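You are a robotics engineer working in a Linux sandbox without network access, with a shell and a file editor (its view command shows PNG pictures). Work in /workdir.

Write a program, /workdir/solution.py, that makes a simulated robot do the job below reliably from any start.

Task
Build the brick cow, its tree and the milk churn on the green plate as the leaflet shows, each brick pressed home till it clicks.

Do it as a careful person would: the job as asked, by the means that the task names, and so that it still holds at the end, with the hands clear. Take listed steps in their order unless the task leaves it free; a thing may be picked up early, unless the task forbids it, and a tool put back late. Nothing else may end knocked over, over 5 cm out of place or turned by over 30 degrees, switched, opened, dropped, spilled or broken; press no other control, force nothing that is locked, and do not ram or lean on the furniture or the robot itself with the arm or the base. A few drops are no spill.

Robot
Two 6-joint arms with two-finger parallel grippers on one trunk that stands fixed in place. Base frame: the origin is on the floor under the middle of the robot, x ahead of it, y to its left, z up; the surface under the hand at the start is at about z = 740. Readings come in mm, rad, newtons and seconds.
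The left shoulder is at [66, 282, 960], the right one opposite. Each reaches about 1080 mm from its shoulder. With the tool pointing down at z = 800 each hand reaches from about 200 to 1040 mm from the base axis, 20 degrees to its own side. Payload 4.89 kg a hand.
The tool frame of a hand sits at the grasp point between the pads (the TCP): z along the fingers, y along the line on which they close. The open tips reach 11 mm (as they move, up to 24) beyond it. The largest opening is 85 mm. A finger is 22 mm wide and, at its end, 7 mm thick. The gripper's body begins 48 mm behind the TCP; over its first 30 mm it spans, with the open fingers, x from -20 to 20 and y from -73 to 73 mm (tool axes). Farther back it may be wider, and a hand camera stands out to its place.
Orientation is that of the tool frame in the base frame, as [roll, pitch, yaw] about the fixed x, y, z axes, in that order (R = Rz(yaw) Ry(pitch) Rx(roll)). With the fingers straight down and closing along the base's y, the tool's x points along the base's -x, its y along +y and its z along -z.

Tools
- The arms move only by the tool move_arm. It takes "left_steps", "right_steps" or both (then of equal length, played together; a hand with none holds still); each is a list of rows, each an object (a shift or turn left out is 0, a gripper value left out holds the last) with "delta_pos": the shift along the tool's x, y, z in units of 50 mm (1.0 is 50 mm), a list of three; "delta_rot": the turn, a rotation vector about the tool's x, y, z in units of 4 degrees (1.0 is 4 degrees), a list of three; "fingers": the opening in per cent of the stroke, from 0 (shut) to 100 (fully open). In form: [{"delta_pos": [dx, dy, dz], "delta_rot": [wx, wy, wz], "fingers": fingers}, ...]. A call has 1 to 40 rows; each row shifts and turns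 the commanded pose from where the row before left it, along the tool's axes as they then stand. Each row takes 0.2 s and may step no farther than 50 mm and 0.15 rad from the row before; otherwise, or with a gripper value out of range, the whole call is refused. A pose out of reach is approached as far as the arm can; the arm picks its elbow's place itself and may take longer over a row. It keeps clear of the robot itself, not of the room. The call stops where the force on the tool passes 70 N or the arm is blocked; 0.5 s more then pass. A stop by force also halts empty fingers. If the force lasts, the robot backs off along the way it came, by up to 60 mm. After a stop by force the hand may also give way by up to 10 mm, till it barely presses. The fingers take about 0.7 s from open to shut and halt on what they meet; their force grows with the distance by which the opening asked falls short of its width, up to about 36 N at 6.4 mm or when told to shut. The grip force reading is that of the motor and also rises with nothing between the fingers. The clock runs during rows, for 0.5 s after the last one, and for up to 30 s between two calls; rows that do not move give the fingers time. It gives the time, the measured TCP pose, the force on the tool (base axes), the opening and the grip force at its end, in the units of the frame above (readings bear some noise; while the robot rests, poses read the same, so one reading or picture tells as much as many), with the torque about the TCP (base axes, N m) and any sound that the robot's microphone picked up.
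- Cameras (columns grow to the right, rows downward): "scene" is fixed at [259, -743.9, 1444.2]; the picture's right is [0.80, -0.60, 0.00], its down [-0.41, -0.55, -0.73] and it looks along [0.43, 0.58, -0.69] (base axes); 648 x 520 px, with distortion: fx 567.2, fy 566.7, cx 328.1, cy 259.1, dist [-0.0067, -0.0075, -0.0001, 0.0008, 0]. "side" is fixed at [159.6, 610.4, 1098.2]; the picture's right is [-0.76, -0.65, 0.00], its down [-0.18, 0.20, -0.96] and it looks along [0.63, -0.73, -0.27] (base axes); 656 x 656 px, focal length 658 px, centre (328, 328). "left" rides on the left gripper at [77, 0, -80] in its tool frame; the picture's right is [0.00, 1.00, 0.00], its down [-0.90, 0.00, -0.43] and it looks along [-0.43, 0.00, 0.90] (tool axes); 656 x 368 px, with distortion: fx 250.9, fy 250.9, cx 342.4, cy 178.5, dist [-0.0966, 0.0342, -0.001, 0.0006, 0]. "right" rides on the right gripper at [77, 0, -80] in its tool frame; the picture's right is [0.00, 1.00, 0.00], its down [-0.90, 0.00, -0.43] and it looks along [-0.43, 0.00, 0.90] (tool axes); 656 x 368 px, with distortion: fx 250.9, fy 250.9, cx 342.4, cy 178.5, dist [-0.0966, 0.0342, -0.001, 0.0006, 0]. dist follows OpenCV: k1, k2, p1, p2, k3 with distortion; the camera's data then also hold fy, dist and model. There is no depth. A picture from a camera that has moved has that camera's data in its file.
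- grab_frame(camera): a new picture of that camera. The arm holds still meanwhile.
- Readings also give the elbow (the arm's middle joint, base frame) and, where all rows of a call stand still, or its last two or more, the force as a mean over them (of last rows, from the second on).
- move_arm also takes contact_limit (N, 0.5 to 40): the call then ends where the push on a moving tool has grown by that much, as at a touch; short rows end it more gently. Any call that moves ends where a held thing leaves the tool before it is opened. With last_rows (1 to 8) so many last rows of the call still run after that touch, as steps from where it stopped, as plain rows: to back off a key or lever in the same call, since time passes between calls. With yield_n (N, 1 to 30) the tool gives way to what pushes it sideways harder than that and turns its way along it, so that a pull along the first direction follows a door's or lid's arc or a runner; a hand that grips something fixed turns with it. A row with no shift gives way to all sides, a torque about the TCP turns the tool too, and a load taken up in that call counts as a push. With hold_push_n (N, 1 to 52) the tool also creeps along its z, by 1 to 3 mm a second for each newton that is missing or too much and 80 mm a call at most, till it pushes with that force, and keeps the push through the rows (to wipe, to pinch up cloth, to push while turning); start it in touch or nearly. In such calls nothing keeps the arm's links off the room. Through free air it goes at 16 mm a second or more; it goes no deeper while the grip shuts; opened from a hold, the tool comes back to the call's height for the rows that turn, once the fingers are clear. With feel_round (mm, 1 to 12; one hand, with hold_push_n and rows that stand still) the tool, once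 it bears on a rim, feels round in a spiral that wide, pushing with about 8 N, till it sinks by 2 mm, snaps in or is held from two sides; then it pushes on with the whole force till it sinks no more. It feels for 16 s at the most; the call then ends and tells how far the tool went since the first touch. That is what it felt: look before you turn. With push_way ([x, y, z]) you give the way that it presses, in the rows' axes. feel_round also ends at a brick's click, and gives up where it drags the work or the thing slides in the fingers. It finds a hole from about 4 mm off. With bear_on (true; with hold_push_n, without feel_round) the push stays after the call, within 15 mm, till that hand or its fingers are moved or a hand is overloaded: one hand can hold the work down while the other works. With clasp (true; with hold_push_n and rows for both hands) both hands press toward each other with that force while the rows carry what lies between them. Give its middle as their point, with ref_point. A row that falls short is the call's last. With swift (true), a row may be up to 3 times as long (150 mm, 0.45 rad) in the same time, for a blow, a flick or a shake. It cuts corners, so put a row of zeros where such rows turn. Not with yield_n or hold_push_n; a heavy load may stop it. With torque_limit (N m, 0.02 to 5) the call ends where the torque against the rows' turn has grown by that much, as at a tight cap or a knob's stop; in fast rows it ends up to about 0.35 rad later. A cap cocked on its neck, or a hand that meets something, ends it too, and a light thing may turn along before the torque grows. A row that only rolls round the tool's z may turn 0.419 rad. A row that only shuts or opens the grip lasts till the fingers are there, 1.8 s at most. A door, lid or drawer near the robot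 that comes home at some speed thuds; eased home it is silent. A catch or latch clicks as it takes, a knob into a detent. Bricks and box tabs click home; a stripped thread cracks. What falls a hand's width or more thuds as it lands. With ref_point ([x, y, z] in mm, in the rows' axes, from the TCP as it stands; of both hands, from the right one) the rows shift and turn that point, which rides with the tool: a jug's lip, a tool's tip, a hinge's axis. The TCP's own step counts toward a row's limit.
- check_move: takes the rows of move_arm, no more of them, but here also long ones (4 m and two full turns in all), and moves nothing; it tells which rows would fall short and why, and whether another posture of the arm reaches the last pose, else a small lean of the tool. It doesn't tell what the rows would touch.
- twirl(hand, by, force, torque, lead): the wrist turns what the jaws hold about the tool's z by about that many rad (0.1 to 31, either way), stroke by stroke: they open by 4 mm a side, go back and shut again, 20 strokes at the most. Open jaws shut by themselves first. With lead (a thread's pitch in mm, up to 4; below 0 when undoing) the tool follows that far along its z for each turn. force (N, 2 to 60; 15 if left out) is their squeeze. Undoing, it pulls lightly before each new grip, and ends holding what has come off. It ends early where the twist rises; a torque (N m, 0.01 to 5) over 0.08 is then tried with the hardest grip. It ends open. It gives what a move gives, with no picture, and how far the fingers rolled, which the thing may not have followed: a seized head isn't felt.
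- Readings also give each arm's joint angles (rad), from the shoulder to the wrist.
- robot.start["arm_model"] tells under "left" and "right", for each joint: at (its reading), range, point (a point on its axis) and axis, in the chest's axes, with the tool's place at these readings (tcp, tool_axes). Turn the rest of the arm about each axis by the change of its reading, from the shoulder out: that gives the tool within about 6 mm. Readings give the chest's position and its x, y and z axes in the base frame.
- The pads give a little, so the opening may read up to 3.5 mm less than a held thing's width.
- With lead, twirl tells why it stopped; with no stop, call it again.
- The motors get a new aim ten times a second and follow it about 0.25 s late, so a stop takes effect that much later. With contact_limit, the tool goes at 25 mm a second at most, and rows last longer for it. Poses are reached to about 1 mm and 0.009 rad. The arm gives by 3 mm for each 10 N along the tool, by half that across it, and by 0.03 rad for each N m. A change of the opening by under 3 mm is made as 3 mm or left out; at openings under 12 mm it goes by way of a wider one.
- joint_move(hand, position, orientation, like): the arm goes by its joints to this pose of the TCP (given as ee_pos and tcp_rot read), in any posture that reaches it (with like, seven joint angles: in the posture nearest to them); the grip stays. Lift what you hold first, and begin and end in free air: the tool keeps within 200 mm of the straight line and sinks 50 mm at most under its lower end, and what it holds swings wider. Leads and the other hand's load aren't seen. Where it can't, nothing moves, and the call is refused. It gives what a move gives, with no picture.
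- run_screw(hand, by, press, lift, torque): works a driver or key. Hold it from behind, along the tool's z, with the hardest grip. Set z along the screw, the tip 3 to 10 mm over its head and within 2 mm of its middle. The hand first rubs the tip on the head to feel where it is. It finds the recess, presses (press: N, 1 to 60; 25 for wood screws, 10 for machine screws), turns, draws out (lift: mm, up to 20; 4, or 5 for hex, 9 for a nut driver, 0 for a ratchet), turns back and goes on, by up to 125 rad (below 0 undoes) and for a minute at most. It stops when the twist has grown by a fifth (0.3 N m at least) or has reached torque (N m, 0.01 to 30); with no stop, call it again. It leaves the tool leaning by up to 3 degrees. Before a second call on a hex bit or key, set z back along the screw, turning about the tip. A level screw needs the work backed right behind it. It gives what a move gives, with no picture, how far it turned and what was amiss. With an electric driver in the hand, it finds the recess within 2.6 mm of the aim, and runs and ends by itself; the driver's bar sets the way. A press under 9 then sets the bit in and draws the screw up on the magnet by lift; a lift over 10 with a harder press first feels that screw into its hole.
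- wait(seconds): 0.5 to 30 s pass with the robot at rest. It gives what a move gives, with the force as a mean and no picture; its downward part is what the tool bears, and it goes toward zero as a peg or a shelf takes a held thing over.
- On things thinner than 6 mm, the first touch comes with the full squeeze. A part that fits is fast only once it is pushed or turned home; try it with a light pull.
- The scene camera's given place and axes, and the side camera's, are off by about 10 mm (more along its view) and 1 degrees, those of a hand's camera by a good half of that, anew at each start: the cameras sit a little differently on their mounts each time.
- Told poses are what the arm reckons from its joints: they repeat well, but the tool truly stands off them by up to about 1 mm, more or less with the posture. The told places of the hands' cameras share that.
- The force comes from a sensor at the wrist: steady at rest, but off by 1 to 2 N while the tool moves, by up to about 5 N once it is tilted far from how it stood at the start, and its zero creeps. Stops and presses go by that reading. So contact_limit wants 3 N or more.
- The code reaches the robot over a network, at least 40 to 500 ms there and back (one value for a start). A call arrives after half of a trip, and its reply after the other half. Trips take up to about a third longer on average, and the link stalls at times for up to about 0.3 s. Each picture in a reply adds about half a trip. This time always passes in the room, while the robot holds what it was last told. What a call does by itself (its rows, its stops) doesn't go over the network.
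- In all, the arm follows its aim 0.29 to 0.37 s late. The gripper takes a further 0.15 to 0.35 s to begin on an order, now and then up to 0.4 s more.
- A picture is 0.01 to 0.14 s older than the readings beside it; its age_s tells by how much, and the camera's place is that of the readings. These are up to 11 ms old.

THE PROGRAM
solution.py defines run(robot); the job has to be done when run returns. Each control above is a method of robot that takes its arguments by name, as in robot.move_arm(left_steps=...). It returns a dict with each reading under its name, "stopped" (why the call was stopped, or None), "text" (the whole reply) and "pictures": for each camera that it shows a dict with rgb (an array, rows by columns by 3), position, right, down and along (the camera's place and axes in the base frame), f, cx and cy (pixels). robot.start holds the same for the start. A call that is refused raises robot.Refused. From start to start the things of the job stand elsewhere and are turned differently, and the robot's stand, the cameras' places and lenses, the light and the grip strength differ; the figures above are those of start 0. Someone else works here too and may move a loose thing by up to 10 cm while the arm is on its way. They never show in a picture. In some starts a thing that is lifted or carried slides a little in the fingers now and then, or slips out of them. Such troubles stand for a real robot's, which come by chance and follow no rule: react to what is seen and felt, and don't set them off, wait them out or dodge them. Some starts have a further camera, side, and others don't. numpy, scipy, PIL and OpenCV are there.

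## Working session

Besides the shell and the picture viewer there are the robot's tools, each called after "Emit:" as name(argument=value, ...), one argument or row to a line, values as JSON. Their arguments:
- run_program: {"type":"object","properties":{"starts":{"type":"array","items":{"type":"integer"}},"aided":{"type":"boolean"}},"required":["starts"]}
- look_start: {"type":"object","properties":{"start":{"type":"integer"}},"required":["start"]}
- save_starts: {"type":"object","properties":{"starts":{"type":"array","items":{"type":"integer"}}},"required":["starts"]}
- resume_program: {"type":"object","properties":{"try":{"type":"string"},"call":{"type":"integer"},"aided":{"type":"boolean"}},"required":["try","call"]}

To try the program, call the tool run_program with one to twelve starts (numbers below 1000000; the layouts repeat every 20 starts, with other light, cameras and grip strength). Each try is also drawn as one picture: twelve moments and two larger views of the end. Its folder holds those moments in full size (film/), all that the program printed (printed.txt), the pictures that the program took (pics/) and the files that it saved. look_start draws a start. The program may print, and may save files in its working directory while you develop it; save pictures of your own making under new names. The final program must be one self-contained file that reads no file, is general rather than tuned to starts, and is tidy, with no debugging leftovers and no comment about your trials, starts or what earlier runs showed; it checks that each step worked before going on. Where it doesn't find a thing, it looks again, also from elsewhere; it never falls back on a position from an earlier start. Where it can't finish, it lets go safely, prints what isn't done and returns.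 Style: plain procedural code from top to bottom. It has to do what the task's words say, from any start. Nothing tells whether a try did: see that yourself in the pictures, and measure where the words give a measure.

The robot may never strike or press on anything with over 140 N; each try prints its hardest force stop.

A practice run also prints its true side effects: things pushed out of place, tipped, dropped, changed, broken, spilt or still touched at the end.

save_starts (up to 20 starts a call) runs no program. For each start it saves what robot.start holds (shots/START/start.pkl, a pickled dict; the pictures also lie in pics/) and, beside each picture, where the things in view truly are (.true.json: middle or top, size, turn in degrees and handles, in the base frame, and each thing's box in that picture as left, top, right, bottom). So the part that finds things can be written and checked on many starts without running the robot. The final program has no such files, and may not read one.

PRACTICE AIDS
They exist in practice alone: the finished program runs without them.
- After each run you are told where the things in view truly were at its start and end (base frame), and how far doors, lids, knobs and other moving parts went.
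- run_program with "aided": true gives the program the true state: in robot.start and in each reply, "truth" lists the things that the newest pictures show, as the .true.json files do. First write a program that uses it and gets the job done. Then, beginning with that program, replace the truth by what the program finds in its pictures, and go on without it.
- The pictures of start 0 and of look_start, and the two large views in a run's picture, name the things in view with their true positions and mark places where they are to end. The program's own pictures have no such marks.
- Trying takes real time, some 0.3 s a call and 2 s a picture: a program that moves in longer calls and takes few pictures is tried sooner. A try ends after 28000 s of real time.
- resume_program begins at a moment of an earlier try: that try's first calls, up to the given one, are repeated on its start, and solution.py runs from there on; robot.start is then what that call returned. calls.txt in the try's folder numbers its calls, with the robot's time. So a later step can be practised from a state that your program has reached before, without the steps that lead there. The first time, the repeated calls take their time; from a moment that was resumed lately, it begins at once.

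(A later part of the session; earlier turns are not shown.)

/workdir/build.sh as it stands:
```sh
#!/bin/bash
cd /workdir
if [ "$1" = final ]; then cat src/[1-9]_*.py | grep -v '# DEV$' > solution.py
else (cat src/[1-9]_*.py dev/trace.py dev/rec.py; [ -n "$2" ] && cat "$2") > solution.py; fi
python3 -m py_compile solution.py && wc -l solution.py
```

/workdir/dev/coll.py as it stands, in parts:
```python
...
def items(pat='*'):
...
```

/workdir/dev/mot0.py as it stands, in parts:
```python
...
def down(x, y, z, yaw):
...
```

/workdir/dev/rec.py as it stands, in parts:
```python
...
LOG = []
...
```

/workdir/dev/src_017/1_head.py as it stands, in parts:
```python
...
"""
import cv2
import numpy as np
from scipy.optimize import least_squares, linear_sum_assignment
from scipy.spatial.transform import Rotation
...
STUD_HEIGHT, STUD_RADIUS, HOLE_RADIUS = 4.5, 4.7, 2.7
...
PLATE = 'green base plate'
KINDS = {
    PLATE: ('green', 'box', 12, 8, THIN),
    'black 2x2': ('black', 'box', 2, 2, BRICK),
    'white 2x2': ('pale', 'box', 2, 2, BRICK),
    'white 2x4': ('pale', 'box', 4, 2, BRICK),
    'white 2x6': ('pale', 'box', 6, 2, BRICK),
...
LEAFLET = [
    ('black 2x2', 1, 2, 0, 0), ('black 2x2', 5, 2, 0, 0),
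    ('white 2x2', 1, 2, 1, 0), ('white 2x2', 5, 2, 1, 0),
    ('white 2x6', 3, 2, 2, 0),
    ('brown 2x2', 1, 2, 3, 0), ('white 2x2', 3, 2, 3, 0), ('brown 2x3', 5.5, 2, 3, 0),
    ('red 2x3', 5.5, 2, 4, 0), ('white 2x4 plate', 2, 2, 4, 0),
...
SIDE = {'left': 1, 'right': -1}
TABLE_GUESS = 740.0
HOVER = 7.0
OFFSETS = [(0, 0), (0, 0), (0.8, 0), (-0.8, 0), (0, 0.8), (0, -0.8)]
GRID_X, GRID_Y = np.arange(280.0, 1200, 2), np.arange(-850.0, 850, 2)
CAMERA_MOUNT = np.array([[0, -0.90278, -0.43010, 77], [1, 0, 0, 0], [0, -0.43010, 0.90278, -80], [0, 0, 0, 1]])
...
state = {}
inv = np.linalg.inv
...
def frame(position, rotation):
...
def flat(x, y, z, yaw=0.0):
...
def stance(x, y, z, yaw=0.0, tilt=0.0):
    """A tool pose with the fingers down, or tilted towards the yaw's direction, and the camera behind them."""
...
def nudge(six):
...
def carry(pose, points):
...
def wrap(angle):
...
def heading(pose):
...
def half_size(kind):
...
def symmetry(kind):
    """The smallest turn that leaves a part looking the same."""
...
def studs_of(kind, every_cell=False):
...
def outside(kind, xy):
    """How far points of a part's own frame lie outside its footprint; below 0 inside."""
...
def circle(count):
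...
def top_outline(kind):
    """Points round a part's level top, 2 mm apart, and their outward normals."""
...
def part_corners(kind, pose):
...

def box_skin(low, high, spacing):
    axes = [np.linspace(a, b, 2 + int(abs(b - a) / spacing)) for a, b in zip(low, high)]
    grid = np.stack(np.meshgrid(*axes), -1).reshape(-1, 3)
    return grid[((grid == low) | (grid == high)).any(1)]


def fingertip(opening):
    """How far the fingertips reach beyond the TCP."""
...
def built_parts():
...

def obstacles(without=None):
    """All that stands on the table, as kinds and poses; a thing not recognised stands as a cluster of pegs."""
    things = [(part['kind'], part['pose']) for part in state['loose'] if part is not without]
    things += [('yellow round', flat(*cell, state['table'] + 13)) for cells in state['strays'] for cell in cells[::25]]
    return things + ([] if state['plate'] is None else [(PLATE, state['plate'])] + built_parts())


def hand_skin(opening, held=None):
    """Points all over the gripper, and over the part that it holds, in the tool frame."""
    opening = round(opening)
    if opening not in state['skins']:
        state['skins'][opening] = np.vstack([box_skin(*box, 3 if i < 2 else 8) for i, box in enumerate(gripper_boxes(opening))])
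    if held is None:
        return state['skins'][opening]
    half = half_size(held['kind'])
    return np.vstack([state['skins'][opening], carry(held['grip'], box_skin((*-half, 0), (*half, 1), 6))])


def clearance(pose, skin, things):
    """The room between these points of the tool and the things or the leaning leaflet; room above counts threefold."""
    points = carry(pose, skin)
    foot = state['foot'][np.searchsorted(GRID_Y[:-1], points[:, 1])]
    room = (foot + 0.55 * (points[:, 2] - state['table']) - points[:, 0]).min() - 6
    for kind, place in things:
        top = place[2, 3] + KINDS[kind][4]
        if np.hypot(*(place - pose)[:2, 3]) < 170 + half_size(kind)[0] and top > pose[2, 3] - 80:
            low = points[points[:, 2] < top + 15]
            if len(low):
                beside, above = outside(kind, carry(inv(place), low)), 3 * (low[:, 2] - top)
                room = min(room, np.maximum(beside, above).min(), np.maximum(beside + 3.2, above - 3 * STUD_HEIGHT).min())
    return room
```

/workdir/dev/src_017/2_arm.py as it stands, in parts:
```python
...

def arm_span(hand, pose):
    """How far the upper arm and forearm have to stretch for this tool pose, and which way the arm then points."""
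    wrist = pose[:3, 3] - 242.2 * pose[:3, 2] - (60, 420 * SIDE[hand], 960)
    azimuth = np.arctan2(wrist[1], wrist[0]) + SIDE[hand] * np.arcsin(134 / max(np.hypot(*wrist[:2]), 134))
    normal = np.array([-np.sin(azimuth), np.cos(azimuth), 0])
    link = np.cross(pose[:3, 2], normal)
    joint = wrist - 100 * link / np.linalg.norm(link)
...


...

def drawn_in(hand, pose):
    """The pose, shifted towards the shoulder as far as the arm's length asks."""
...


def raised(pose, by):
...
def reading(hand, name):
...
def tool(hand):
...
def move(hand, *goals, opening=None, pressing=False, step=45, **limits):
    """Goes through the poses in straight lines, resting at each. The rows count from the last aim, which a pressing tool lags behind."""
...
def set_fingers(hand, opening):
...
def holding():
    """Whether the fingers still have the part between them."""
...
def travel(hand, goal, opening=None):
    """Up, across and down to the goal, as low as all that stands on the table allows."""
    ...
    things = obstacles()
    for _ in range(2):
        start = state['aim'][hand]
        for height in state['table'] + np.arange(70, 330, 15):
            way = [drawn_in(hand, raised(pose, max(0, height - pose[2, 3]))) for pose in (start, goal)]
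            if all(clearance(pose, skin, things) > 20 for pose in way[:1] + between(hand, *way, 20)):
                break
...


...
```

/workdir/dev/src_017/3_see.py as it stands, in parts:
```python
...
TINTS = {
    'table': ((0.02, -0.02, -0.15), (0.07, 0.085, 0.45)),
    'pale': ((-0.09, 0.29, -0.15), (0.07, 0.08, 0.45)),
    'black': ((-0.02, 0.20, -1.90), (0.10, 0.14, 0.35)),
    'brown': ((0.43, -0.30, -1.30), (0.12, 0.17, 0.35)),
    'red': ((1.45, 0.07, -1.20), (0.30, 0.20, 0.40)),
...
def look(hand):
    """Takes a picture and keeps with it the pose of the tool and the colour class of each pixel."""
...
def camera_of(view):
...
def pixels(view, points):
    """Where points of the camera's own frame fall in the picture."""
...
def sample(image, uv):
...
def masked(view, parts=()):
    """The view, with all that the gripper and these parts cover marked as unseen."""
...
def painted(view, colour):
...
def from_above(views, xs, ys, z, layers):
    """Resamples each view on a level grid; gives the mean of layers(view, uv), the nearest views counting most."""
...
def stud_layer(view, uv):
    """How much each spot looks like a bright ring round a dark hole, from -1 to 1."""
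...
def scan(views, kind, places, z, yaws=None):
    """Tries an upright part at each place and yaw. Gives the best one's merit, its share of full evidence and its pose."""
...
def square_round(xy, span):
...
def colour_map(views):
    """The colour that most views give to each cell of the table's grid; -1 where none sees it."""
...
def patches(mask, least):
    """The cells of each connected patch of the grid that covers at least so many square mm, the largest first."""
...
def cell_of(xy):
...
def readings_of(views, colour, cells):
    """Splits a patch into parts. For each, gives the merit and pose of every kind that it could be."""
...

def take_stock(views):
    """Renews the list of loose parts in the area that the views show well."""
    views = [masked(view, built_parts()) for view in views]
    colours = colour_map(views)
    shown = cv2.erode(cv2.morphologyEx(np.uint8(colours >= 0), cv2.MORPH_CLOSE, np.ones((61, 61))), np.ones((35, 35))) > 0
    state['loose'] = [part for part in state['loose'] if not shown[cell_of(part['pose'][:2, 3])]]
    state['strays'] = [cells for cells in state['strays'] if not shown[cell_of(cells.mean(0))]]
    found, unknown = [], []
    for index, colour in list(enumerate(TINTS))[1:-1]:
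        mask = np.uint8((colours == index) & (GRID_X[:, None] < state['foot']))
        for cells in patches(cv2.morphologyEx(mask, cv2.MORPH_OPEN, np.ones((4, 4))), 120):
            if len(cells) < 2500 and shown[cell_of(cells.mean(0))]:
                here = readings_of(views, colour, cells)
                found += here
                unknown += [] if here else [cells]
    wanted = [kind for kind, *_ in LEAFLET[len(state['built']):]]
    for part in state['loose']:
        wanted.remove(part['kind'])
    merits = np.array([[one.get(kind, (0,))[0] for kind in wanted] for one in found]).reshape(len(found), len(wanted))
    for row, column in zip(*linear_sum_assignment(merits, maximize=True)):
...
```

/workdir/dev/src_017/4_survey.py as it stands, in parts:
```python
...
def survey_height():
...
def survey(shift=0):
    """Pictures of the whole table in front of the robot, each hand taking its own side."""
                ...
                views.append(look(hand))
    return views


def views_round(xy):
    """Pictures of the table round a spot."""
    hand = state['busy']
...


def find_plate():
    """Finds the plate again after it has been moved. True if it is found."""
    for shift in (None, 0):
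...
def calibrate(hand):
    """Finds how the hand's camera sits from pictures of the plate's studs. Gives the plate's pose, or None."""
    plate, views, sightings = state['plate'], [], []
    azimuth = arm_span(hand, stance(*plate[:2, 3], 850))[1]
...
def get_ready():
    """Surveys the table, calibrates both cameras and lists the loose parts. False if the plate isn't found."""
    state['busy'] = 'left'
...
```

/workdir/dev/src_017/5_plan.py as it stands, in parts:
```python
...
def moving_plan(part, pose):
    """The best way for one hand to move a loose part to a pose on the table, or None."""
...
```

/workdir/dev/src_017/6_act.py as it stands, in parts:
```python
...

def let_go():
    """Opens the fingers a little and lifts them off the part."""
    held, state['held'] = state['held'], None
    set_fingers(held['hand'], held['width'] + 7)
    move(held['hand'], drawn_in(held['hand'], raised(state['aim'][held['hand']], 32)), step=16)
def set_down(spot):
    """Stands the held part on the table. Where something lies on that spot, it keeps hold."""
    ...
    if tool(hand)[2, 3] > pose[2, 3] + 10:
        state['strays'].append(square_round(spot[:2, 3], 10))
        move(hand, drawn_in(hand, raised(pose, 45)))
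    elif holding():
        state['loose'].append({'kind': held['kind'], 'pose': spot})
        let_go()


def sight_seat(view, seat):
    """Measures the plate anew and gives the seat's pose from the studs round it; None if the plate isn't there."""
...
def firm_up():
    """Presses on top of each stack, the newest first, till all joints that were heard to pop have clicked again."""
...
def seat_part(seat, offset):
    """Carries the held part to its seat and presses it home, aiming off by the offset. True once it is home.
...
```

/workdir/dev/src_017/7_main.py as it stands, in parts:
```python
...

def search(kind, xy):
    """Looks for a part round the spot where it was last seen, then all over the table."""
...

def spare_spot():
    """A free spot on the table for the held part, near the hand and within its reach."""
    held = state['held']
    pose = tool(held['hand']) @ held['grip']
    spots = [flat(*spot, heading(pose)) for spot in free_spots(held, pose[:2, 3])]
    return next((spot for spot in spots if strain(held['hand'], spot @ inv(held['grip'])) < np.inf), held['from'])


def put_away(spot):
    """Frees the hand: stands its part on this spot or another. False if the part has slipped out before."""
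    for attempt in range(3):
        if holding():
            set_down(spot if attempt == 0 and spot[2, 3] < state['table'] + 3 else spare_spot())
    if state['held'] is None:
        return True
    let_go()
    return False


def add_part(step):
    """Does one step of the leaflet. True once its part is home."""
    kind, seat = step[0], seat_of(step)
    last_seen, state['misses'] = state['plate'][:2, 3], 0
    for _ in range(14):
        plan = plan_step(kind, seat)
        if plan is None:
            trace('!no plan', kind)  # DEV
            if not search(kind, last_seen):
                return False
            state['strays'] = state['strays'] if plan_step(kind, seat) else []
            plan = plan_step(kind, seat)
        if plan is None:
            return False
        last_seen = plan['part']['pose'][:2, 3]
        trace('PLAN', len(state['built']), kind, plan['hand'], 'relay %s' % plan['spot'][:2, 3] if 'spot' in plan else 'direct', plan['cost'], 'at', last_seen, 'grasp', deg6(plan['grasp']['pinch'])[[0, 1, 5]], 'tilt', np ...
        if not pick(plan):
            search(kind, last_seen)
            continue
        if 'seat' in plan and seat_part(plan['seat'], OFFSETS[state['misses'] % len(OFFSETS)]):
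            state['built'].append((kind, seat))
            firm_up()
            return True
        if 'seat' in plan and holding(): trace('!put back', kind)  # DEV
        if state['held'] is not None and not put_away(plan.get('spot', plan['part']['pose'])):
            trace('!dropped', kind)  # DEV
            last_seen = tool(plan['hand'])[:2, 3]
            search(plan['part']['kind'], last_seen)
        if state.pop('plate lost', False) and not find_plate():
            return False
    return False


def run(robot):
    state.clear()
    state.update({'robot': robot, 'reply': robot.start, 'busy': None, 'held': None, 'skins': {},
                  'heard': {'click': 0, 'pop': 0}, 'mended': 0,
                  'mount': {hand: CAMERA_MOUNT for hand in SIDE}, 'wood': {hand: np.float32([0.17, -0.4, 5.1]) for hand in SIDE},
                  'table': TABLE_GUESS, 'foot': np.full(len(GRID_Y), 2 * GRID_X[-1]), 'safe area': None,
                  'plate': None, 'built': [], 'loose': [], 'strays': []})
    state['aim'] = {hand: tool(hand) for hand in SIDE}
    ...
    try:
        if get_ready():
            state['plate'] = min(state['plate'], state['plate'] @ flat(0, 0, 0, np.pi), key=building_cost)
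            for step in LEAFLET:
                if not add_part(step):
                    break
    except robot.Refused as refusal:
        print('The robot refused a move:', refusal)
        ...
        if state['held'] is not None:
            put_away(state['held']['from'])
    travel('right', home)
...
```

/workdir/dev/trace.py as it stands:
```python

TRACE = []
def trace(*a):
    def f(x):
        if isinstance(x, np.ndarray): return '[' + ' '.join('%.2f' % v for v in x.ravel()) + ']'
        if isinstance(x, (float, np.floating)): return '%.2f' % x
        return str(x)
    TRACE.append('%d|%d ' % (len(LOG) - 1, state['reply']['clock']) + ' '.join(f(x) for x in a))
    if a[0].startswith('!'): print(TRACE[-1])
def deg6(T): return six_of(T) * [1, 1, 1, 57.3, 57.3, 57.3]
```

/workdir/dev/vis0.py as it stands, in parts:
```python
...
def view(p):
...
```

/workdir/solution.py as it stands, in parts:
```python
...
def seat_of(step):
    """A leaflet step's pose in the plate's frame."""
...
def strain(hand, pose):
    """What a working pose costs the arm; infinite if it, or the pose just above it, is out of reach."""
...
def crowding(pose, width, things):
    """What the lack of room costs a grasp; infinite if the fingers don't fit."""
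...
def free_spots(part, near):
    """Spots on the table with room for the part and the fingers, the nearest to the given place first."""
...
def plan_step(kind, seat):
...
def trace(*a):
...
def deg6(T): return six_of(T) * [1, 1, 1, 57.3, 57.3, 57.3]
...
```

View /tmp/crop.png

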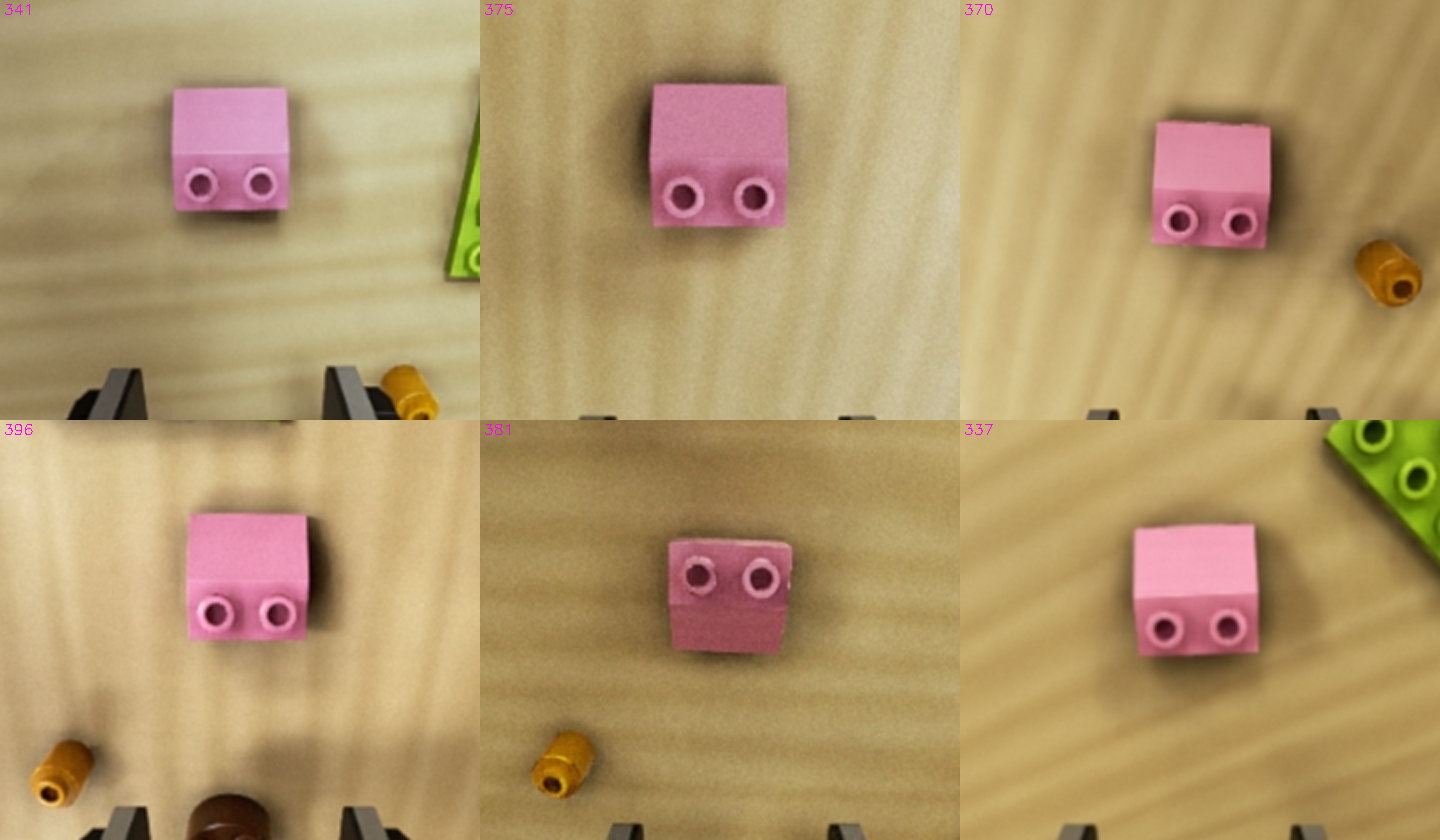

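```bash
cd /workdir && git mv 2>/dev/null; mv src/7_main.py src/8_main.py && python3 - <<'E'
def sub(path, old, new):
    s=open(path).read()
    assert s.count(old)==1, (path, old, s.count(old))
    open(path,'w').write(s.replace(old,new))

# ---- shapes
sub('src/1_head.py', """def box_skin(low, high, spacing):""", '''def hull_points(kind):
    """Points that span a part: the corners or rims of its body, and the rims of its studs."""
    (a, b), shape, height = half_size(kind), KINDS[kind][1], KINDS[kind][4]
    foot = a * circle(20) if shape == 'round' else np.array([[-a, -b], [-a, b], [a, b], [a, -b]])
    top = np.minimum(foot, (0, b)) if shape == 'slope' else foot
    studs = (studs_of(kind)[:, None] + STUD_RADIUS * circle(8)).reshape(-1, 2)
    rings = ((foot, 0), (foot, 4), (top, height), (studs, height + STUD_HEIGHT))
    return np.vstack([np.c_[ring, np.full(len(ring), z)] for ring, z in rings])


def box_skin(low, high, spacing):''')
sub('src/1_head.py', '''    """All that stands on the table, as kinds and poses; a thing not recognised stands as a cluster of pegs."""
''', '''    """All that stands on the table, as kinds and poses."""
''')
sub('src/1_head.py', """    things += [('yellow round', flat(*cell, state['table'] + 13)) for cells in state['strays'] for cell in cells[::25]]
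""", "")
sub('src/1_head.py', """    half = half_size(held['kind'])
    return np.vstack([state['skins'][opening], carry(held['grip'], box_skin((*-half, 0), (*half, 1), 6))])
""", """    half = half_size(held['kind'])
    return np.vstack([state['skins'][opening], carry(held['grip'], box_skin((*-half, 0), (*half, KINDS[held['kind']][4]), 7))])
""")
sub('src/1_head.py', """    points = carry(pose, skin)
""", """    points = carry(pose, skin)
    if points[:, 2].min() < state['table'] + 0.6:
        return 0
""")
sub('src/1_head.py', """def obstacles(without=None):""", '''def missing():
    """The kinds of the parts that are neither built nor known to stand loose."""
    wanted = [kind for kind, *_ in LEAFLET[len(state['built']):]]
    for part in state['loose']:
        wanted.remove(part['kind'])
    return wanted


def obstacles(without=None):''')

# ---- arms
s=open('src/2_arm.py').read()
a=s.index('def arm_span'); b=s.index('def drawn_in')
s=s[:a]+'''def forearm_end(hand, pose):
    """Where the wrist begins for this tool pose, from the shoulder, and which way the arm then points."""
    wrist = pose[:3, 3] - 242.2 * pose[:3, 2] - SHOULDERS[hand]
    azimuth = np.arctan2(wrist[1], wrist[0]) + SIDE[hand] * np.arcsin(134 / max(np.hypot(*wrist[:2]), 134))
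    link = np.cross(pose[:3, 2], [-np.sin(azimuth), np.cos(azimuth), 0])
    return wrist - 100 * link / np.linalg.norm(link), azimuth


def arm_span(hand, pose):
    """How far the upper arm and forearm have to stretch for this tool pose, and which way the arm then points."""
    joint, azimuth = forearm_end(hand, pose)
    return np.hypot(joint[0] * np.cos(azimuth) + joint[1] * np.sin(azimuth), joint[2]), azimuth


def wrist_clear(hand, pose):
    """Whether the forearm's end, which hangs low behind a tilted tool, keeps off what is built."""
    if pose[2, 2] < -0.95:
        return True
    joint = forearm_end(hand, pose)[0] + SHOULDERS[hand]
    return all(place[2, 3] < joint[2] - 80 or np.hypot(*(place[:2, 3] - joint[:2])) > 230 for _, place in built_parts())


def reachable(hand, pose):
    span, azimuth = arm_span(hand, pose)
    return (250 < span < 805 and abs(wrap(heading(pose) - azimuth)) < 2.7
            and SIDE[hand] * pose[1, 3] > -270 and wrist_clear(hand, pose))


'''+s[b:]
open('src/2_arm.py','w').write(s)
sub('src/1_head.py', "TABLE_GUESS = 740.0\n", "SHOULDERS = {'left': (60, 420, 960), 'right': (60, -420, 960)}\nTABLE_GUESS = 740.0\n")
sub('src/2_arm.py', "if all(clearance(pose, skin, things) > 20 for pose in", "if all(clearance(pose, skin, things) > 20 and wrist_clear(hand, pose) for pose in")

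# ---- stock
s=open('src/3_see.py').read()
a=s.index('def take_stock')
s=s[:a]+'''def take_stock(views):
    """Renews the list of parts that stand upright on the table in the area that the views show well."""
    views = [masked(view, built_parts()) for view in views]
    colours = colour_map(views)
    shown = cv2.erode(cv2.morphologyEx(np.uint8(colours >= 0), cv2.MORPH_CLOSE, np.ones((61, 61))), np.ones((35, 35))) > 0
    state['loose'] = [part for part in state['loose'] if not shown[cell_of(part['pose'][:2, 3])]]
    found = []
    for index, colour in list(enumerate(TINTS))[1:-1]:
        mask = np.uint8((colours == index) & (GRID_X[:, None] < state['foot']))
        for cells in patches(cv2.morphologyEx(mask, cv2.MORPH_OPEN, np.ones((4, 4))), 120):
            if len(cells) < 2500 and shown[cell_of(cells.mean(0))]:
                found += readings_of(views, colour, cells)
    wanted = missing()
    merits = np.array([[one.get(kind, (0,))[0] for kind in wanted] for one in found]).reshape(len(found), len(wanted))
    for row, column in zip(*linear_sum_assignment(merits, maximize=True)):
        if merits[row, column] > 0 and has_room(wanted[column], found[row][wanted[column]][1]):
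            state['loose'].append({'kind': wanted[column], 'pose': found[row][wanted[column]][1]})
    trace('stock', len(found), len(state['loose']), 'of', 20 - len(state['built']), missing())  # DEV
'''
s=s.replace('''def take_stock(views):''','''def has_room(kind, pose):
    """Whether a part could stand like this without reaching into the plate or another part."""
    points = carry(pose, np.c_[top_outline(kind)[0], top_outline(kind)[0][:, 0] * 0])
    return all(outside(other, carry(inv(place), points)).min() > -3 for other, place in obstacles() if place[2, 3] < state['table'] + 3)


def take_stock(views):''')
open('src/3_see.py','w').write(s)

# ---- views
s=open('src/4_survey.py').read()
a=s.index('def views_round'); b=s.index('def find_plate')
s=s[:a]+'''def hand_for(xy):
    """The hand that looks at a spot: the one at work, if it gets there easily."""
    hand = state['busy']
    if hand is None or SIDE[hand] * xy[1] < -150 or arm_span(hand, stance(*xy, 800))[0] > 840:
        return 'left' if xy[1] > 0 else 'right'
    return hand


def views_round(xy):
    """Pictures of the table round a spot."""
    hand, views = hand_for(xy), []
    for dx, dy in ((-70, -80), (40, -80), (150, -80), (150, 80), (40, 80), (-70, 80)):
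        pose = drawn_in(hand, stance(np.clip(xy[0] + dx, 430, 880), xy[1] + dy, survey_height(), 0, 0.3 * (xy[0] + dx > 880)))
        if clearance(pose, hand_skin(85), []) > 10 and travel(hand, pose, 85):
            views.append(look(hand))
    return views


def views_of(hand, point, sides):
    """Pictures of a point from these sides, each given as the tool's turn from the arm's line, its tilt and the distance."""
    azimuth, views = arm_span(hand, stance(*point[:2], 850))[1], []
    for yaw, tilt, distance in sides:
        pose = stance(0, 0, 0, azimuth + yaw, tilt)
        pose[:3, 3] = point - carry(pose @ CAMERA_MOUNT, np.array([0, -0.2, 1]) * distance)
        poses = (drawn_in(hand, raised(pose, up)) for up in range(0, 200, 10))
        pose = next((pose for pose in poses if clearance(pose, hand_skin(85), obstacles()) > 25 and wrist_clear(hand, pose)), None)
        if pose is not None and travel(hand, pose):
            views.append(look(hand))
    return views


'''+s[b:]
a=s.index("    plate, views, sightings = state['plate'], [], []"); b=s.index("    for _ in range(2):\n        seen")
s=s[:a]+'''    plate = state['plate']
    views = views_of(hand, plate[:3, 3], [(0, 0, 207), (1.1, 0, 177), (1.1, 0.4, 197), (0, 0.4, 177),
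                                          (0, -0.3, 197), (-1.1, 0, 177), (-1.1, 0.4, 197)])
    if len(views) < 5:
        return None
    places, yaws = square_round(plate[:2, 3], 18), heading(plate) + np.radians([-3, -1.5, 0, 1.5, 3])
    sightings = [max((scan([view], PLATE, places, plate[2, 3] + dz, yaws) for dz in range(-15, 16, 5)),
                     key=lambda found: found[0])[2] for view in views]
'''+s[b:]
s=s.replace("""            take_stock(views)
            return True
    return False


def calibrate""","""            return views
    return None


def calibrate""").replace('''after it has been moved. True if it is found."""''','''after it has been moved. Gives the views that show it, or None."""''')
s=s.replace('''calibrates both cameras and lists the loose parts. False if the plate isn't found."""''','''calibrates both cameras and lists the loose parts. Gives the survey's views, or None."""''')
s=s.replace("""            take_stock(views)
            return True
    return False
""","""            take_stock(views)
            corners = np.vstack([part_corners(*thing) for thing in obstacles()])
            state['safe area'] = cv2.convexHull(np.float32(corners[:, :2]))
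            return views
    return None
""")
open('src/4_survey.py','w').write(s)

sub('src/6_act.py', """        state['strays'].append(square_round(spot[:2, 3], 10))
""", "")
sub('src/6_act.py', """        state['loose'].append({'kind': held['kind'], 'pose': spot})
        let_go()
""", """        let_go()
        if spot[2, 2] > 0.999:
            state['loose'].append({'kind': held['kind'], 'pose': spot})
""")
sub('src/6_act.py', """def sight_seat(view, seat):""", '''def spare_spot():
    """Another free spot on the table for the held part, near the hand and within its reach."""
    held = state['held']
    pose = tool(held['hand']) @ held['grip']
    pose[2, 3] -= carry(pose, hull_points(held['kind']))[:, 2].min()
    spots = [flat(*spot[:2] - pose[:2, 3], spot[2]) @ pose for spot in free_spots(held, pose[:2, 3])
             if np.hypot(*spot[:2] - pose[:2, 3]) > 50]
    return next((spot for spot in spots if strain(held['hand'], spot @ inv(held['grip'])) < np.inf), held['from'])


def put_away(spot):
    """Frees the hand: puts its part on this spot of the table or, failing that, on another. False if the part has slipped out."""
    for attempt in range(3):
        if holding():
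            set_down(spare_spot() if attempt or spot is None else spot)
    if state['held'] is None:
        return True
    let_go()
    return False


def sight_seat(view, seat):''')

open('src/7_fallen.py','w').write('''

# ---------------------------------------------------------------- parts that have fallen

def votes_for(view, kind):
    """For each pixel: 1 where the part's colour shows and no known part accounts for it, -1 where the part isn't, else 0."""
    colour, known = KINDS[kind][0], [thing for thing in obstacles() if thing[0] != PLATE]
    shows = painted(view, colour) * masked(view, [thing for thing in known if KINDS[thing[0]][0] == colour])['seen']
    shows = cv2.morphologyEx(shows, cv2.MORPH_OPEN, np.ones((4, 4)))
    return shows - (1 - shows) * masked(view, known)['seen']


def best_voted(views, kind, low, high):
    """The point between two corners that most views agree to lie in the part, and its votes."""
    grid = np.stack(np.meshgrid(*(np.arange(a, b, 4.0) for a, b in zip(low, high)), indexing='ij'), -1)
    rows = grid.reshape(len(grid), -1, 3)
    votes = sum(sample(votes_for(view, kind), pixels(view, carry(inv(camera_of(view)), rows))) for view in views)
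    votes = votes * (rows[..., 0] < state['foot'][cell_of(rows)[1]] - 8)
    votes = gaussian_filter(votes.reshape(grid.shape[:3]), (1.5, 1.5, 1), mode='nearest') - 0.004 * (grid[..., 2] - low[2])
    return grid.reshape(-1, 3)[votes.argmax()], votes.max()


def extents(view, kind, middle):
    """How far the part's patch in a picture reaches in each of 24 directions, and whether it surely ends there."""
    votes, local = votes_for(view, kind), carry(inv(camera_of(view)), middle)
    lens = np.array([[view['focal'][0], 0, view['centre'][0]], [0, view['focal'][1], view['centre'][1]], [0, 0, 1]])
    _, labels = cv2.connectedComponents(np.uint8(votes > 0))
    near = sample(labels.astype(np.float32), pixels(view, local + box_skin((-6, -6, 0), (6, 6, 0), 2))[None].round()).astype(int)
    if not near.any():
        return None
    spots = np.argwhere(labels == np.bincount(near[near > 0]).argmax())
    rays = cv2.undistortPoints(np.float32(spots[:, None, ::-1]), lens, view['dist'])[:, 0] @ circle(24).T
    unsure = cv2.dilate(np.uint8(votes == 0), np.ones((9, 9)))
    return rays.max(0), unsure[tuple(spots[rays.argmax(0)].T)] == 0


def holes_seen(views, kind, pose):
    """Above 0 if stud holes show where this pose has them, below 0 if they don't, and 0 if no view faces them."""
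    steps, views = np.arange(-50, 51), [{**view, 'tool': inv(pose) @ view['tool']} for view in views]
    holes = from_above(views, steps, steps, KINDS[kind][4] + STUD_HEIGHT, lambda view, uv: stud_layer(view, uv) - 0.4)[0]
    holes = cv2.dilate(holes, np.ones((5, 5)))
    yaws = np.arange(0, 1.6, 0.2) if KINDS[kind][1] == 'round' else [0]
    return max(holes[tuple(np.int32(studs_of(kind) @ flat(0, 0, 0, yaw)[:2, :2] + 50.5).T)].mean() for yaw in yaws)


def lying_pose(views, kind, middle):
    """Fits the part's outline to the views, starting from each face that it could lie on. Gives the pose and its misfit."""
    found = [(view, *one) for view in views for one in [extents(view, kind, middle)] if one is not None]
    if len(found) < 3:
        return None, np.inf
    cameras = np.array([inv(camera_of(view)) for view, _, _ in found])
    reaches, sure = (np.array([one[i] for one in found]) for i in (1, 2))
    sure = sure * (0.4 if KINDS[kind][0] == 'pale' else 1.0)
    centre, ways = flat(0, 0, -KINDS[kind][4] / 2), circle(24).T
    points = np.c_[carry(centre, hull_points(kind)), np.ones(len(hull_points(kind)))]
    tops = [place[2, 3] + KINDS[other][4] for other, place in obstacles() if outside(other, carry(inv(place), middle)) < 0]
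    floor = max([state['table']] + [top + STUD_HEIGHT for top in tops if top < middle[2]])

    def misses(six, start):
        local = points @ (cameras @ start @ nudge(six)).transpose(0, 2, 1)
        miss = (((local[..., :2] / local[..., 2:3]) @ ways).max(1) - reaches) * local[..., 2].mean(1, keepdims=True)
        miss = np.sign(miss) * np.sqrt(np.log1p((miss / 1.5) ** 2) * np.where(miss > 0, sure, 1) / len(found))
        pose = start @ nudge(six)
        return np.r_[miss.ravel(), (pose - start)[2] * (2, 2, 2, 0.08)]

    faces = [(0, 0), (90, 0), (0, -90), (180, 0)] + [(-90, 0), (0, 135)] * (KINDS[kind][1] == 'slope')
    fits = []
    for face in faces:
        for yaw in range(0, round(np.degrees(symmetry(kind))) if face in ((0, 0), (180, 0)) else 360, 45):
            start = frame(middle, Rotation.from_euler('xyz', (*face, yaw), degrees=True))
            start[2, 3] += floor - (points @ start[2]).min()
            best = least_squares(misses, np.zeros(6), args=(start,), x_scale=(1, 1, 1, 0.05, 0.05, 0.05), max_nfev=25, ftol=1e-3)
            fits.append((2 * best.cost, start @ nudge(best.x) @ centre))
    least = min(misfit for misfit, _ in fits)
    fits = [(misfit - 8 * holes_seen(views, kind, pose), misfit, pose) for misfit, pose in fits if misfit < least + 6]
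    state['fits'] = fits  # DEV
    _, misfit, pose = min(fits, key=lambda one: one[0])
    return pose, misfit


def find_fallen(views, kind):
    """Finds a part that may lie any way up, on the table or on other things, and looks at it from all round. Else None."""
    area = state['safe area'][:, 0]
    middle, votes = best_voted(views, kind, (*area.min(0) - 60, state['table'] + 4), (*area.max(0) + 60, survey_height() - 50))
    trace('!voted', kind, middle, votes)  # DEV
    if votes < 1.2:
        return None
    sides = [(0, 0, 160)] + [(yaw, 0.6, 160) for yaw in (2.3, 1.15, 0, -1.15, -2.3)]
    close = views_of(hand_for(middle[:2]), middle, sides)
    views = close + views[:6]
    middle, votes = best_voted(views, kind, np.maximum(middle - 40, (0, -np.inf, state['table'] + 4)), middle + 40)
    pose, misfit = lying_pose(views, kind, middle)
    trace('!lying', kind, middle, votes, 'misfit', misfit, *([] if pose is None else ['centre', carry(pose, np.array([0, 0, KINDS[kind][4] / 2 + 2.25])), 'up', pose[:3, 2], 'x', pose[:3, 0]]))  # DEV
    if misfit > 16:
        return None
    if pose[2, 2] > 0.99 and pose[2, 3] < state['table'] + 3 and has_room(kind, pose):
        pose = scan(close, kind, square_round(pose[:2, 3], 4), state['table'])[2]
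    return {'kind': kind, 'pose': pose}


def turns_to_go(kind, down):
    """How many more times a part has to be turned over once it has settled, and the angle through which it settles."""
    half = np.r_[half_size(kind), KINDS[kind][4] / 2]
    axis = np.argmax(abs(down) / half)
    if axis == 2:
        turns = 0 if down[2] < 0 else 2
    elif KINDS[kind][1] == 'slope':
        turns = 1 if axis == 0 and down[0] < 0 else 2
    else:
        turns = 1 if half[1 - axis] < 35 else 2
    return turns, np.arccos(min(abs(down[axis]), 1))


def righting_ways(part):
    """The grasps of a lying part, each with a cost, a tilt for letting it go and the width; the best first."""
    kind, pose, ways = part['kind'], part['pose'], []
    (a, b), shape, height = half_size(kind), KINDS[kind][1], KINDS[kind][4]
    yaws = {'box': [0, np.pi / 2], 'slope': [0], 'round': np.arctan2(pose[2, 1], pose[2, 0]) + np.arange(6) * np.pi / 6}[shape]
    pinches = [(flat(0, 0, height / 2, yaw), 2 * (b if yaw == 0 else a)) for yaw in yaws]
    pinches += [(nudge(np.r_[studs_of(kind).mean(0), (height + STUD_HEIGHT) / 2, np.pi / 2, 0, 0]), height + STUD_HEIGHT)]
    tilts = np.radians(np.arange(-45, 46, 15))
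    for pinch, width in pinches:
        up = (pose @ pinch)[2, :3]
        if width > 70 or abs(up[1]) > 0.65:
            continue
        offsets = [offset for offset in (0, 16, -16, 32, -32) if offset == 0 or abs(offset) < a - 10 and pinch[0, 0] == 1]
        for offset, side, tilt in product(offsets, (0, np.pi), tilts):
            grasp = pinch @ nudge([offset, 0, 0, 0, np.arctan2(up[0], up[2]), 0]) @ stance(0, 0, 0, side, tilt)
            for release in tilts if (pose @ grasp)[2, 2] < -0.66 else []:
                turns, settling = turns_to_go(kind, -(stance(0, 0, 0, 0, release) @ inv(grasp))[2, :3])
                cost = 30 * turns + 25 * settling + 3 * tilt ** 2 + 3 * release ** 2 + 10 * up[1] ** 2 + 0.05 * abs(offset)
                ways += [(cost, grasp, release, width)] if settling < 0.9 else []
    return sorted(ways, key=lambda way: way[0])


def righting_plan(part):
    """The best way to take a lying part and put it on a free spot of the table, upright or nearer to it; or None."""
    things, hull = obstacles(), hull_points(part['kind'])
    spots = free_spots(part, part['pose'][:2, 3])[:90:6]
    for _, grasp, release, width in righting_ways(part):
        for back in range(0, 13, 2):
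            pose = grasp @ flat(0, 0, 8 - fingertip(width) - back)
            pick, place = part['pose'] @ pose, stance(0, 0, 0, 0, release)
            place = raised(place, -carry(place @ inv(pose), hull)[:, 2].min())
            hands = [hand for hand in sorted(SIDE, key=lambda hand: strain(hand, pick)) if strain(hand, pick) < np.inf]
            if not hands or carry(inv(pose), hull)[:, 2].min() < -42 or carry(place, hand_skin(width))[:, 2].min() < 2:
                continue
            if max(crowding(pick @ flat(0, 0, -away), width + 4, things) for away in (0, 15, 30)) == np.inf:
                continue
            for hand, spot, turn in product(hands, spots, (0, 0.8, -0.8, 1.6, -1.6, 2.4, -2.4)):
                there = flat(*spot, heading(pick) + turn) @ place
                if strain(hand, there) < 1.5 and crowding(there, width + 4, things) < 1.5:
                    return {'hand': hand, 'pose': pose, 'width': width, 'spot': there @ inv(pose)}
            break
    return None


def stand_up(part):
    """Takes a lying part to a free spot, turning it towards upright. Gives the place where it is to be looked for then."""
    plan = righting_plan(part)
    if plan is None:
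        trace('!no righting plan')  # DEV
        return part['pose'][:2, 3]
    hand, width, pose = plan['hand'], plan['width'], part['pose'] @ plan['pose']
    trace('!righting', hand, 'width', width, 'approach', pose[:3, 2], 'release', (plan['spot'] @ plan['pose'])[:3, 2], 'up', plan['spot'][:3, 2], 'at', plan['spot'][:3, 3])  # DEV
    opening = next((width + more for more in (22, 16) if crowding(pose, width + more - 7, obstacles()) < np.inf), width + 11)
    near = drawn_in(hand, pose @ flat(0, 0, -32))
    above = drawn_in(hand, raised(near, 50))
    if travel(hand, above, opening) and move(hand, near):
        move(hand, pose, step=5, contact_limit=4)
        trace('reached', deg6(inv(pose) @ tool(hand)))  # DEV
        if np.linalg.norm((tool(hand) - pose)[:3, 3]) < 5 and set_fingers(hand, 0) > 5:
            trace('pinched', reading(hand, 'gripper_width'))  # DEV
            state['held'] = {'hand': hand, 'kind': part['kind'], 'width': reading(hand, 'gripper_width'),
                             'grip': inv(plan['pose']), 'from': part['pose']}
            move(hand, near, step=10)
            put_away(plan['spot'])
        else:
            set_fingers(hand, opening)
            move(hand, near, step=10)
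    move(hand, drawn_in(hand, raised(state['aim'][hand], 50)))
    return tool(hand)[:2, 3]


def account_for_all(views):
    """Finds each part that the last stocktaking left missing, in its views or in further ones, and stands it up."""
    shifts = [50, 0]
    for _ in range(8):
        part = next(filter(None, (find_fallen(views, kind) for kind in dict.fromkeys(missing()))), None)
        if part is None and not (missing() and shifts):
            return
        if part is not None and part['pose'][2, 3] == state['table']:
            state['loose'].append(part)
            continue
        views = survey(shifts.pop()) if part is None else views_round(stand_up(part))
        take_stock(views)


def search(xy, doubted=None):
    """Takes stock round a spot and accounts for all parts. One that still seems to stand where it was doubted gets a closer look."""
    trace('!search', xy)  # DEV
    views = views_round(xy)
    take_stock(views)
    if doubted is not None:
        state['loose'] = [part for part in state['loose'] if np.hypot(*(part['pose'] - doubted['pose'])[:2, 3]) > 8]
    account_for_all(views)
''')
sub('src/1_head.py', "import cv2\nimport numpy as np\n", "from itertools import product\n\nimport cv2\nimport numpy as np\nfrom scipy.ndimage import gaussian_filter\n")

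s=open('src/8_main.py').read()
a=s.index('def search'); b=s.index('def run(')
s=s[:a]+'''def add_part(step):
    """Does one step of the leaflet. True once its part is home."""
    kind, seat = step[0], seat_of(step)
    state['misses'] = 0
    for _ in range(14):
        plan = plan_step(kind, seat)
        if plan is None:
            trace('!no plan', kind)  # DEV
            views = survey()
            take_stock(views)
            account_for_all(views)
            plan = plan_step(kind, seat)
        if plan is None:
            return False
        origin = plan['part']['pose']
        trace('PLAN', len(state['built']), kind, plan['hand'], 'relay %s' % plan['spot'][:2, 3] if 'spot' in plan else 'direct', plan['cost'], 'at', origin[:2, 3], 'grasp', deg6(plan['grasp']['pinch'])[[0, 1, 5]], 'tilt', np.degrees(np.arcsin((inv(plan['grasp']['pinch']) @ plan['grasp']['pose'])[0, 2])))  # DEV
        if not pick(plan):
            search(origin[:2, 3], plan['part'])
            continue
        if 'seat' in plan and seat_part(plan['seat'], OFFSETS[state['misses'] % len(OFFSETS)]):
            state['built'].append((kind, seat))
            firm_up()
            return True
        if 'seat' in plan and holding(): trace('!put back', kind)  # DEV
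        if state['held'] is not None and not put_away(plan.get('spot', origin if origin[2, 3] < state['table'] + 3 else None)):
            trace('!dropped', kind)  # DEV
            search(tool(plan['hand'])[:2, 3])
        if state.pop('plate lost', False):
            views = find_plate()
            if views is None:
                return False
            take_stock(views)
            account_for_all(views)
    return False


def build():
    views = get_ready()
    if views is not None:
        state['plate'] = min(state['plate'], state['plate'] @ flat(0, 0, 0, np.pi), key=building_cost)
        account_for_all(views)
        for step in LEAFLET:
            if not add_part(step):
                return


'''+s[b:]
s=s.replace("""        if get_ready():
            state['plate'] = min(state['plate'], state['plate'] @ flat(0, 0, 0, np.pi), key=building_cost)
            for step in LEAFLET:
                if not add_part(step):
                    break
""","""        build()
""").replace(", 'strays': []})","})").replace("put_away(state['held']['from'])","put_away(None)")
open('src/8_main.py','w').write(s)
E
./build.sh dev; grep -n strays src/*.py; python3 -m pyflakes solution.py 2>&1 | head
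```

```text
1576 solution.py
python3.13: No module named pyflakes
```

```bash
cd /workdir && cat > dev/droptest.py <<'E'

# ---------------------------------------------------------------- dev: drop test
import copy as _copy
CASES = []
_look, _lying, _trace = look, lying_pose, trace
def trace(*a):
    _trace(*(('*' + a[0][1:],) + a[1:] if a[0].startswith('!') else a))
def look(hand):
    v = _look(hand); v['k'] = sum(l[0] == 'grab_frame' for l in LOG) - 1; return v
def _truth():
    out = {}
    for l in LOG[-14:]:
        t = l[2].get('truth') or []
        for x in (t.get('things', []) if isinstance(t, dict) else t): out[x['name'], tuple(np.round(np.array(x['centre']) / 5))] = x
    return list(out.values())
def lying_pose(views, kind, middle):
    t0 = _time.time(); r = _lying(views, kind, middle)
    snap = _copy.deepcopy({k: state[k] for k in ('mount', 'plate', 'built', 'loose', 'held', 'table', 'wood', 'foot', 'safe area')})
    T = _truth(); T = min(T, key=lambda x: np.linalg.norm(np.array(x['centre']) - middle)) if T else None
    CASES.append((len(LOG) - 1, kind, middle, [{k: x for k, x in v.items() if k not in ('image', 'colour', 'seen')} for v in views], snap, r, T))
    _pickle.dump(CASES, open('cases.pkl', 'wb'))
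    if T: trace('truth', T['name'], T['centre'], 'yaw', T['yaw'], 'tilt', T['tilt'], 'time', _time.time() - t0)
    return r
def build():
    rng = np.random.default_rng(int(abs(state['reply']['left_ee_pos'][0]) * 10 + abs(state['reply']['right_ee_pos'][1]) * 1000) + SEED)
    views = get_ready()
    state['plate'] = min(state['plate'], state['plate'] @ flat(0, 0, 0, np.pi), key=building_cost)
    account_for_all(views)
    for step in LEAFLET[:rng.integers(*BUILD)]:
        if not add_part(step): return
    res = []
    for n in range(DROPS):
        part = state['loose'][rng.integers(len(state['loose']))]
        mode = MODES[rng.integers(len(MODES))]
        for _ in range(30):
            P = state['plate']
            if mode == 'plate': xy = carry(P, np.r_[rng.uniform(-90, 90), rng.uniform(-5, 55), 0])
            elif mode == 'edge': xy = carry(P, np.r_[rng.uniform(-90, 90), rng.choice([-1, 1]) * rng.uniform(60, 76), 0])
            elif mode == 'cow': xy = carry(P, np.r_[rng.uniform(-100, 20), -32 + rng.uniform(-28, 28), 0])
            elif mode == 'part': xy = state['loose'][rng.integers(len(state['loose']))]['pose'][:3, 3] + np.r_[rng.uniform(-20, 20, 2), 0]
            else: xy = free_spots(part, P[:2, 3] + rng.uniform(-200, 200, 2))[0]
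            plan = moving_plan(part, flat(xy[0], xy[1], 960, heading(part['pose']) + rng.uniform(-1, 1)))
            if plan is not None: break
        if plan is None or not pick(plan):
            search(part['pose'][:2, 3], part); continue
        hand, held = plan['hand'], state['held']
        pose = plan['spot'] @ inv(held['grip'])
        if mode == 'tilt':
            for _ in range(20):
                t = stance(*pose[:3, 3], heading(pose), rng.choice([-1, 1]) * rng.uniform(0.7, 1.0))
                if reachable(hand, raised(t, -60)): pose = t; break
        skin = hand_skin(held['width'] + 10, held)
        while clearance(raised(pose, -10), skin, obstacles()) > 60 and pose[2, 3] > 830: pose = raised(pose, -10)
        pose = drawn_in(hand, raised(pose, rng.uniform(0, 40)))
        travel(hand, pose)
        trace('!DROP', n, part['kind'], mode, pose[:3, 3])
        let_go()
        c0 = len(LOG)
        search(tool(hand)[:2, 3])
        trace('!RESULT', part['kind'], mode, 'missing', missing(), 'calls', len(LOG) - c0)
        res.append('%s/%s/%s' % (part['kind'], mode, 'FAIL' if missing() else len(LOG) - c0))
        if missing(): break
    print('; '.join(res))
    del LEAFLET[len(state['built']):]
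SEED, BUILD, DROPS, MODES = 0, (2, 13), 7, ['plate', 'edge', 'cow', 'cow', 'part', 'tilt', 'tilt']
E
./build.sh dev dev/droptest.py
```

```text
1641 solution.py
```

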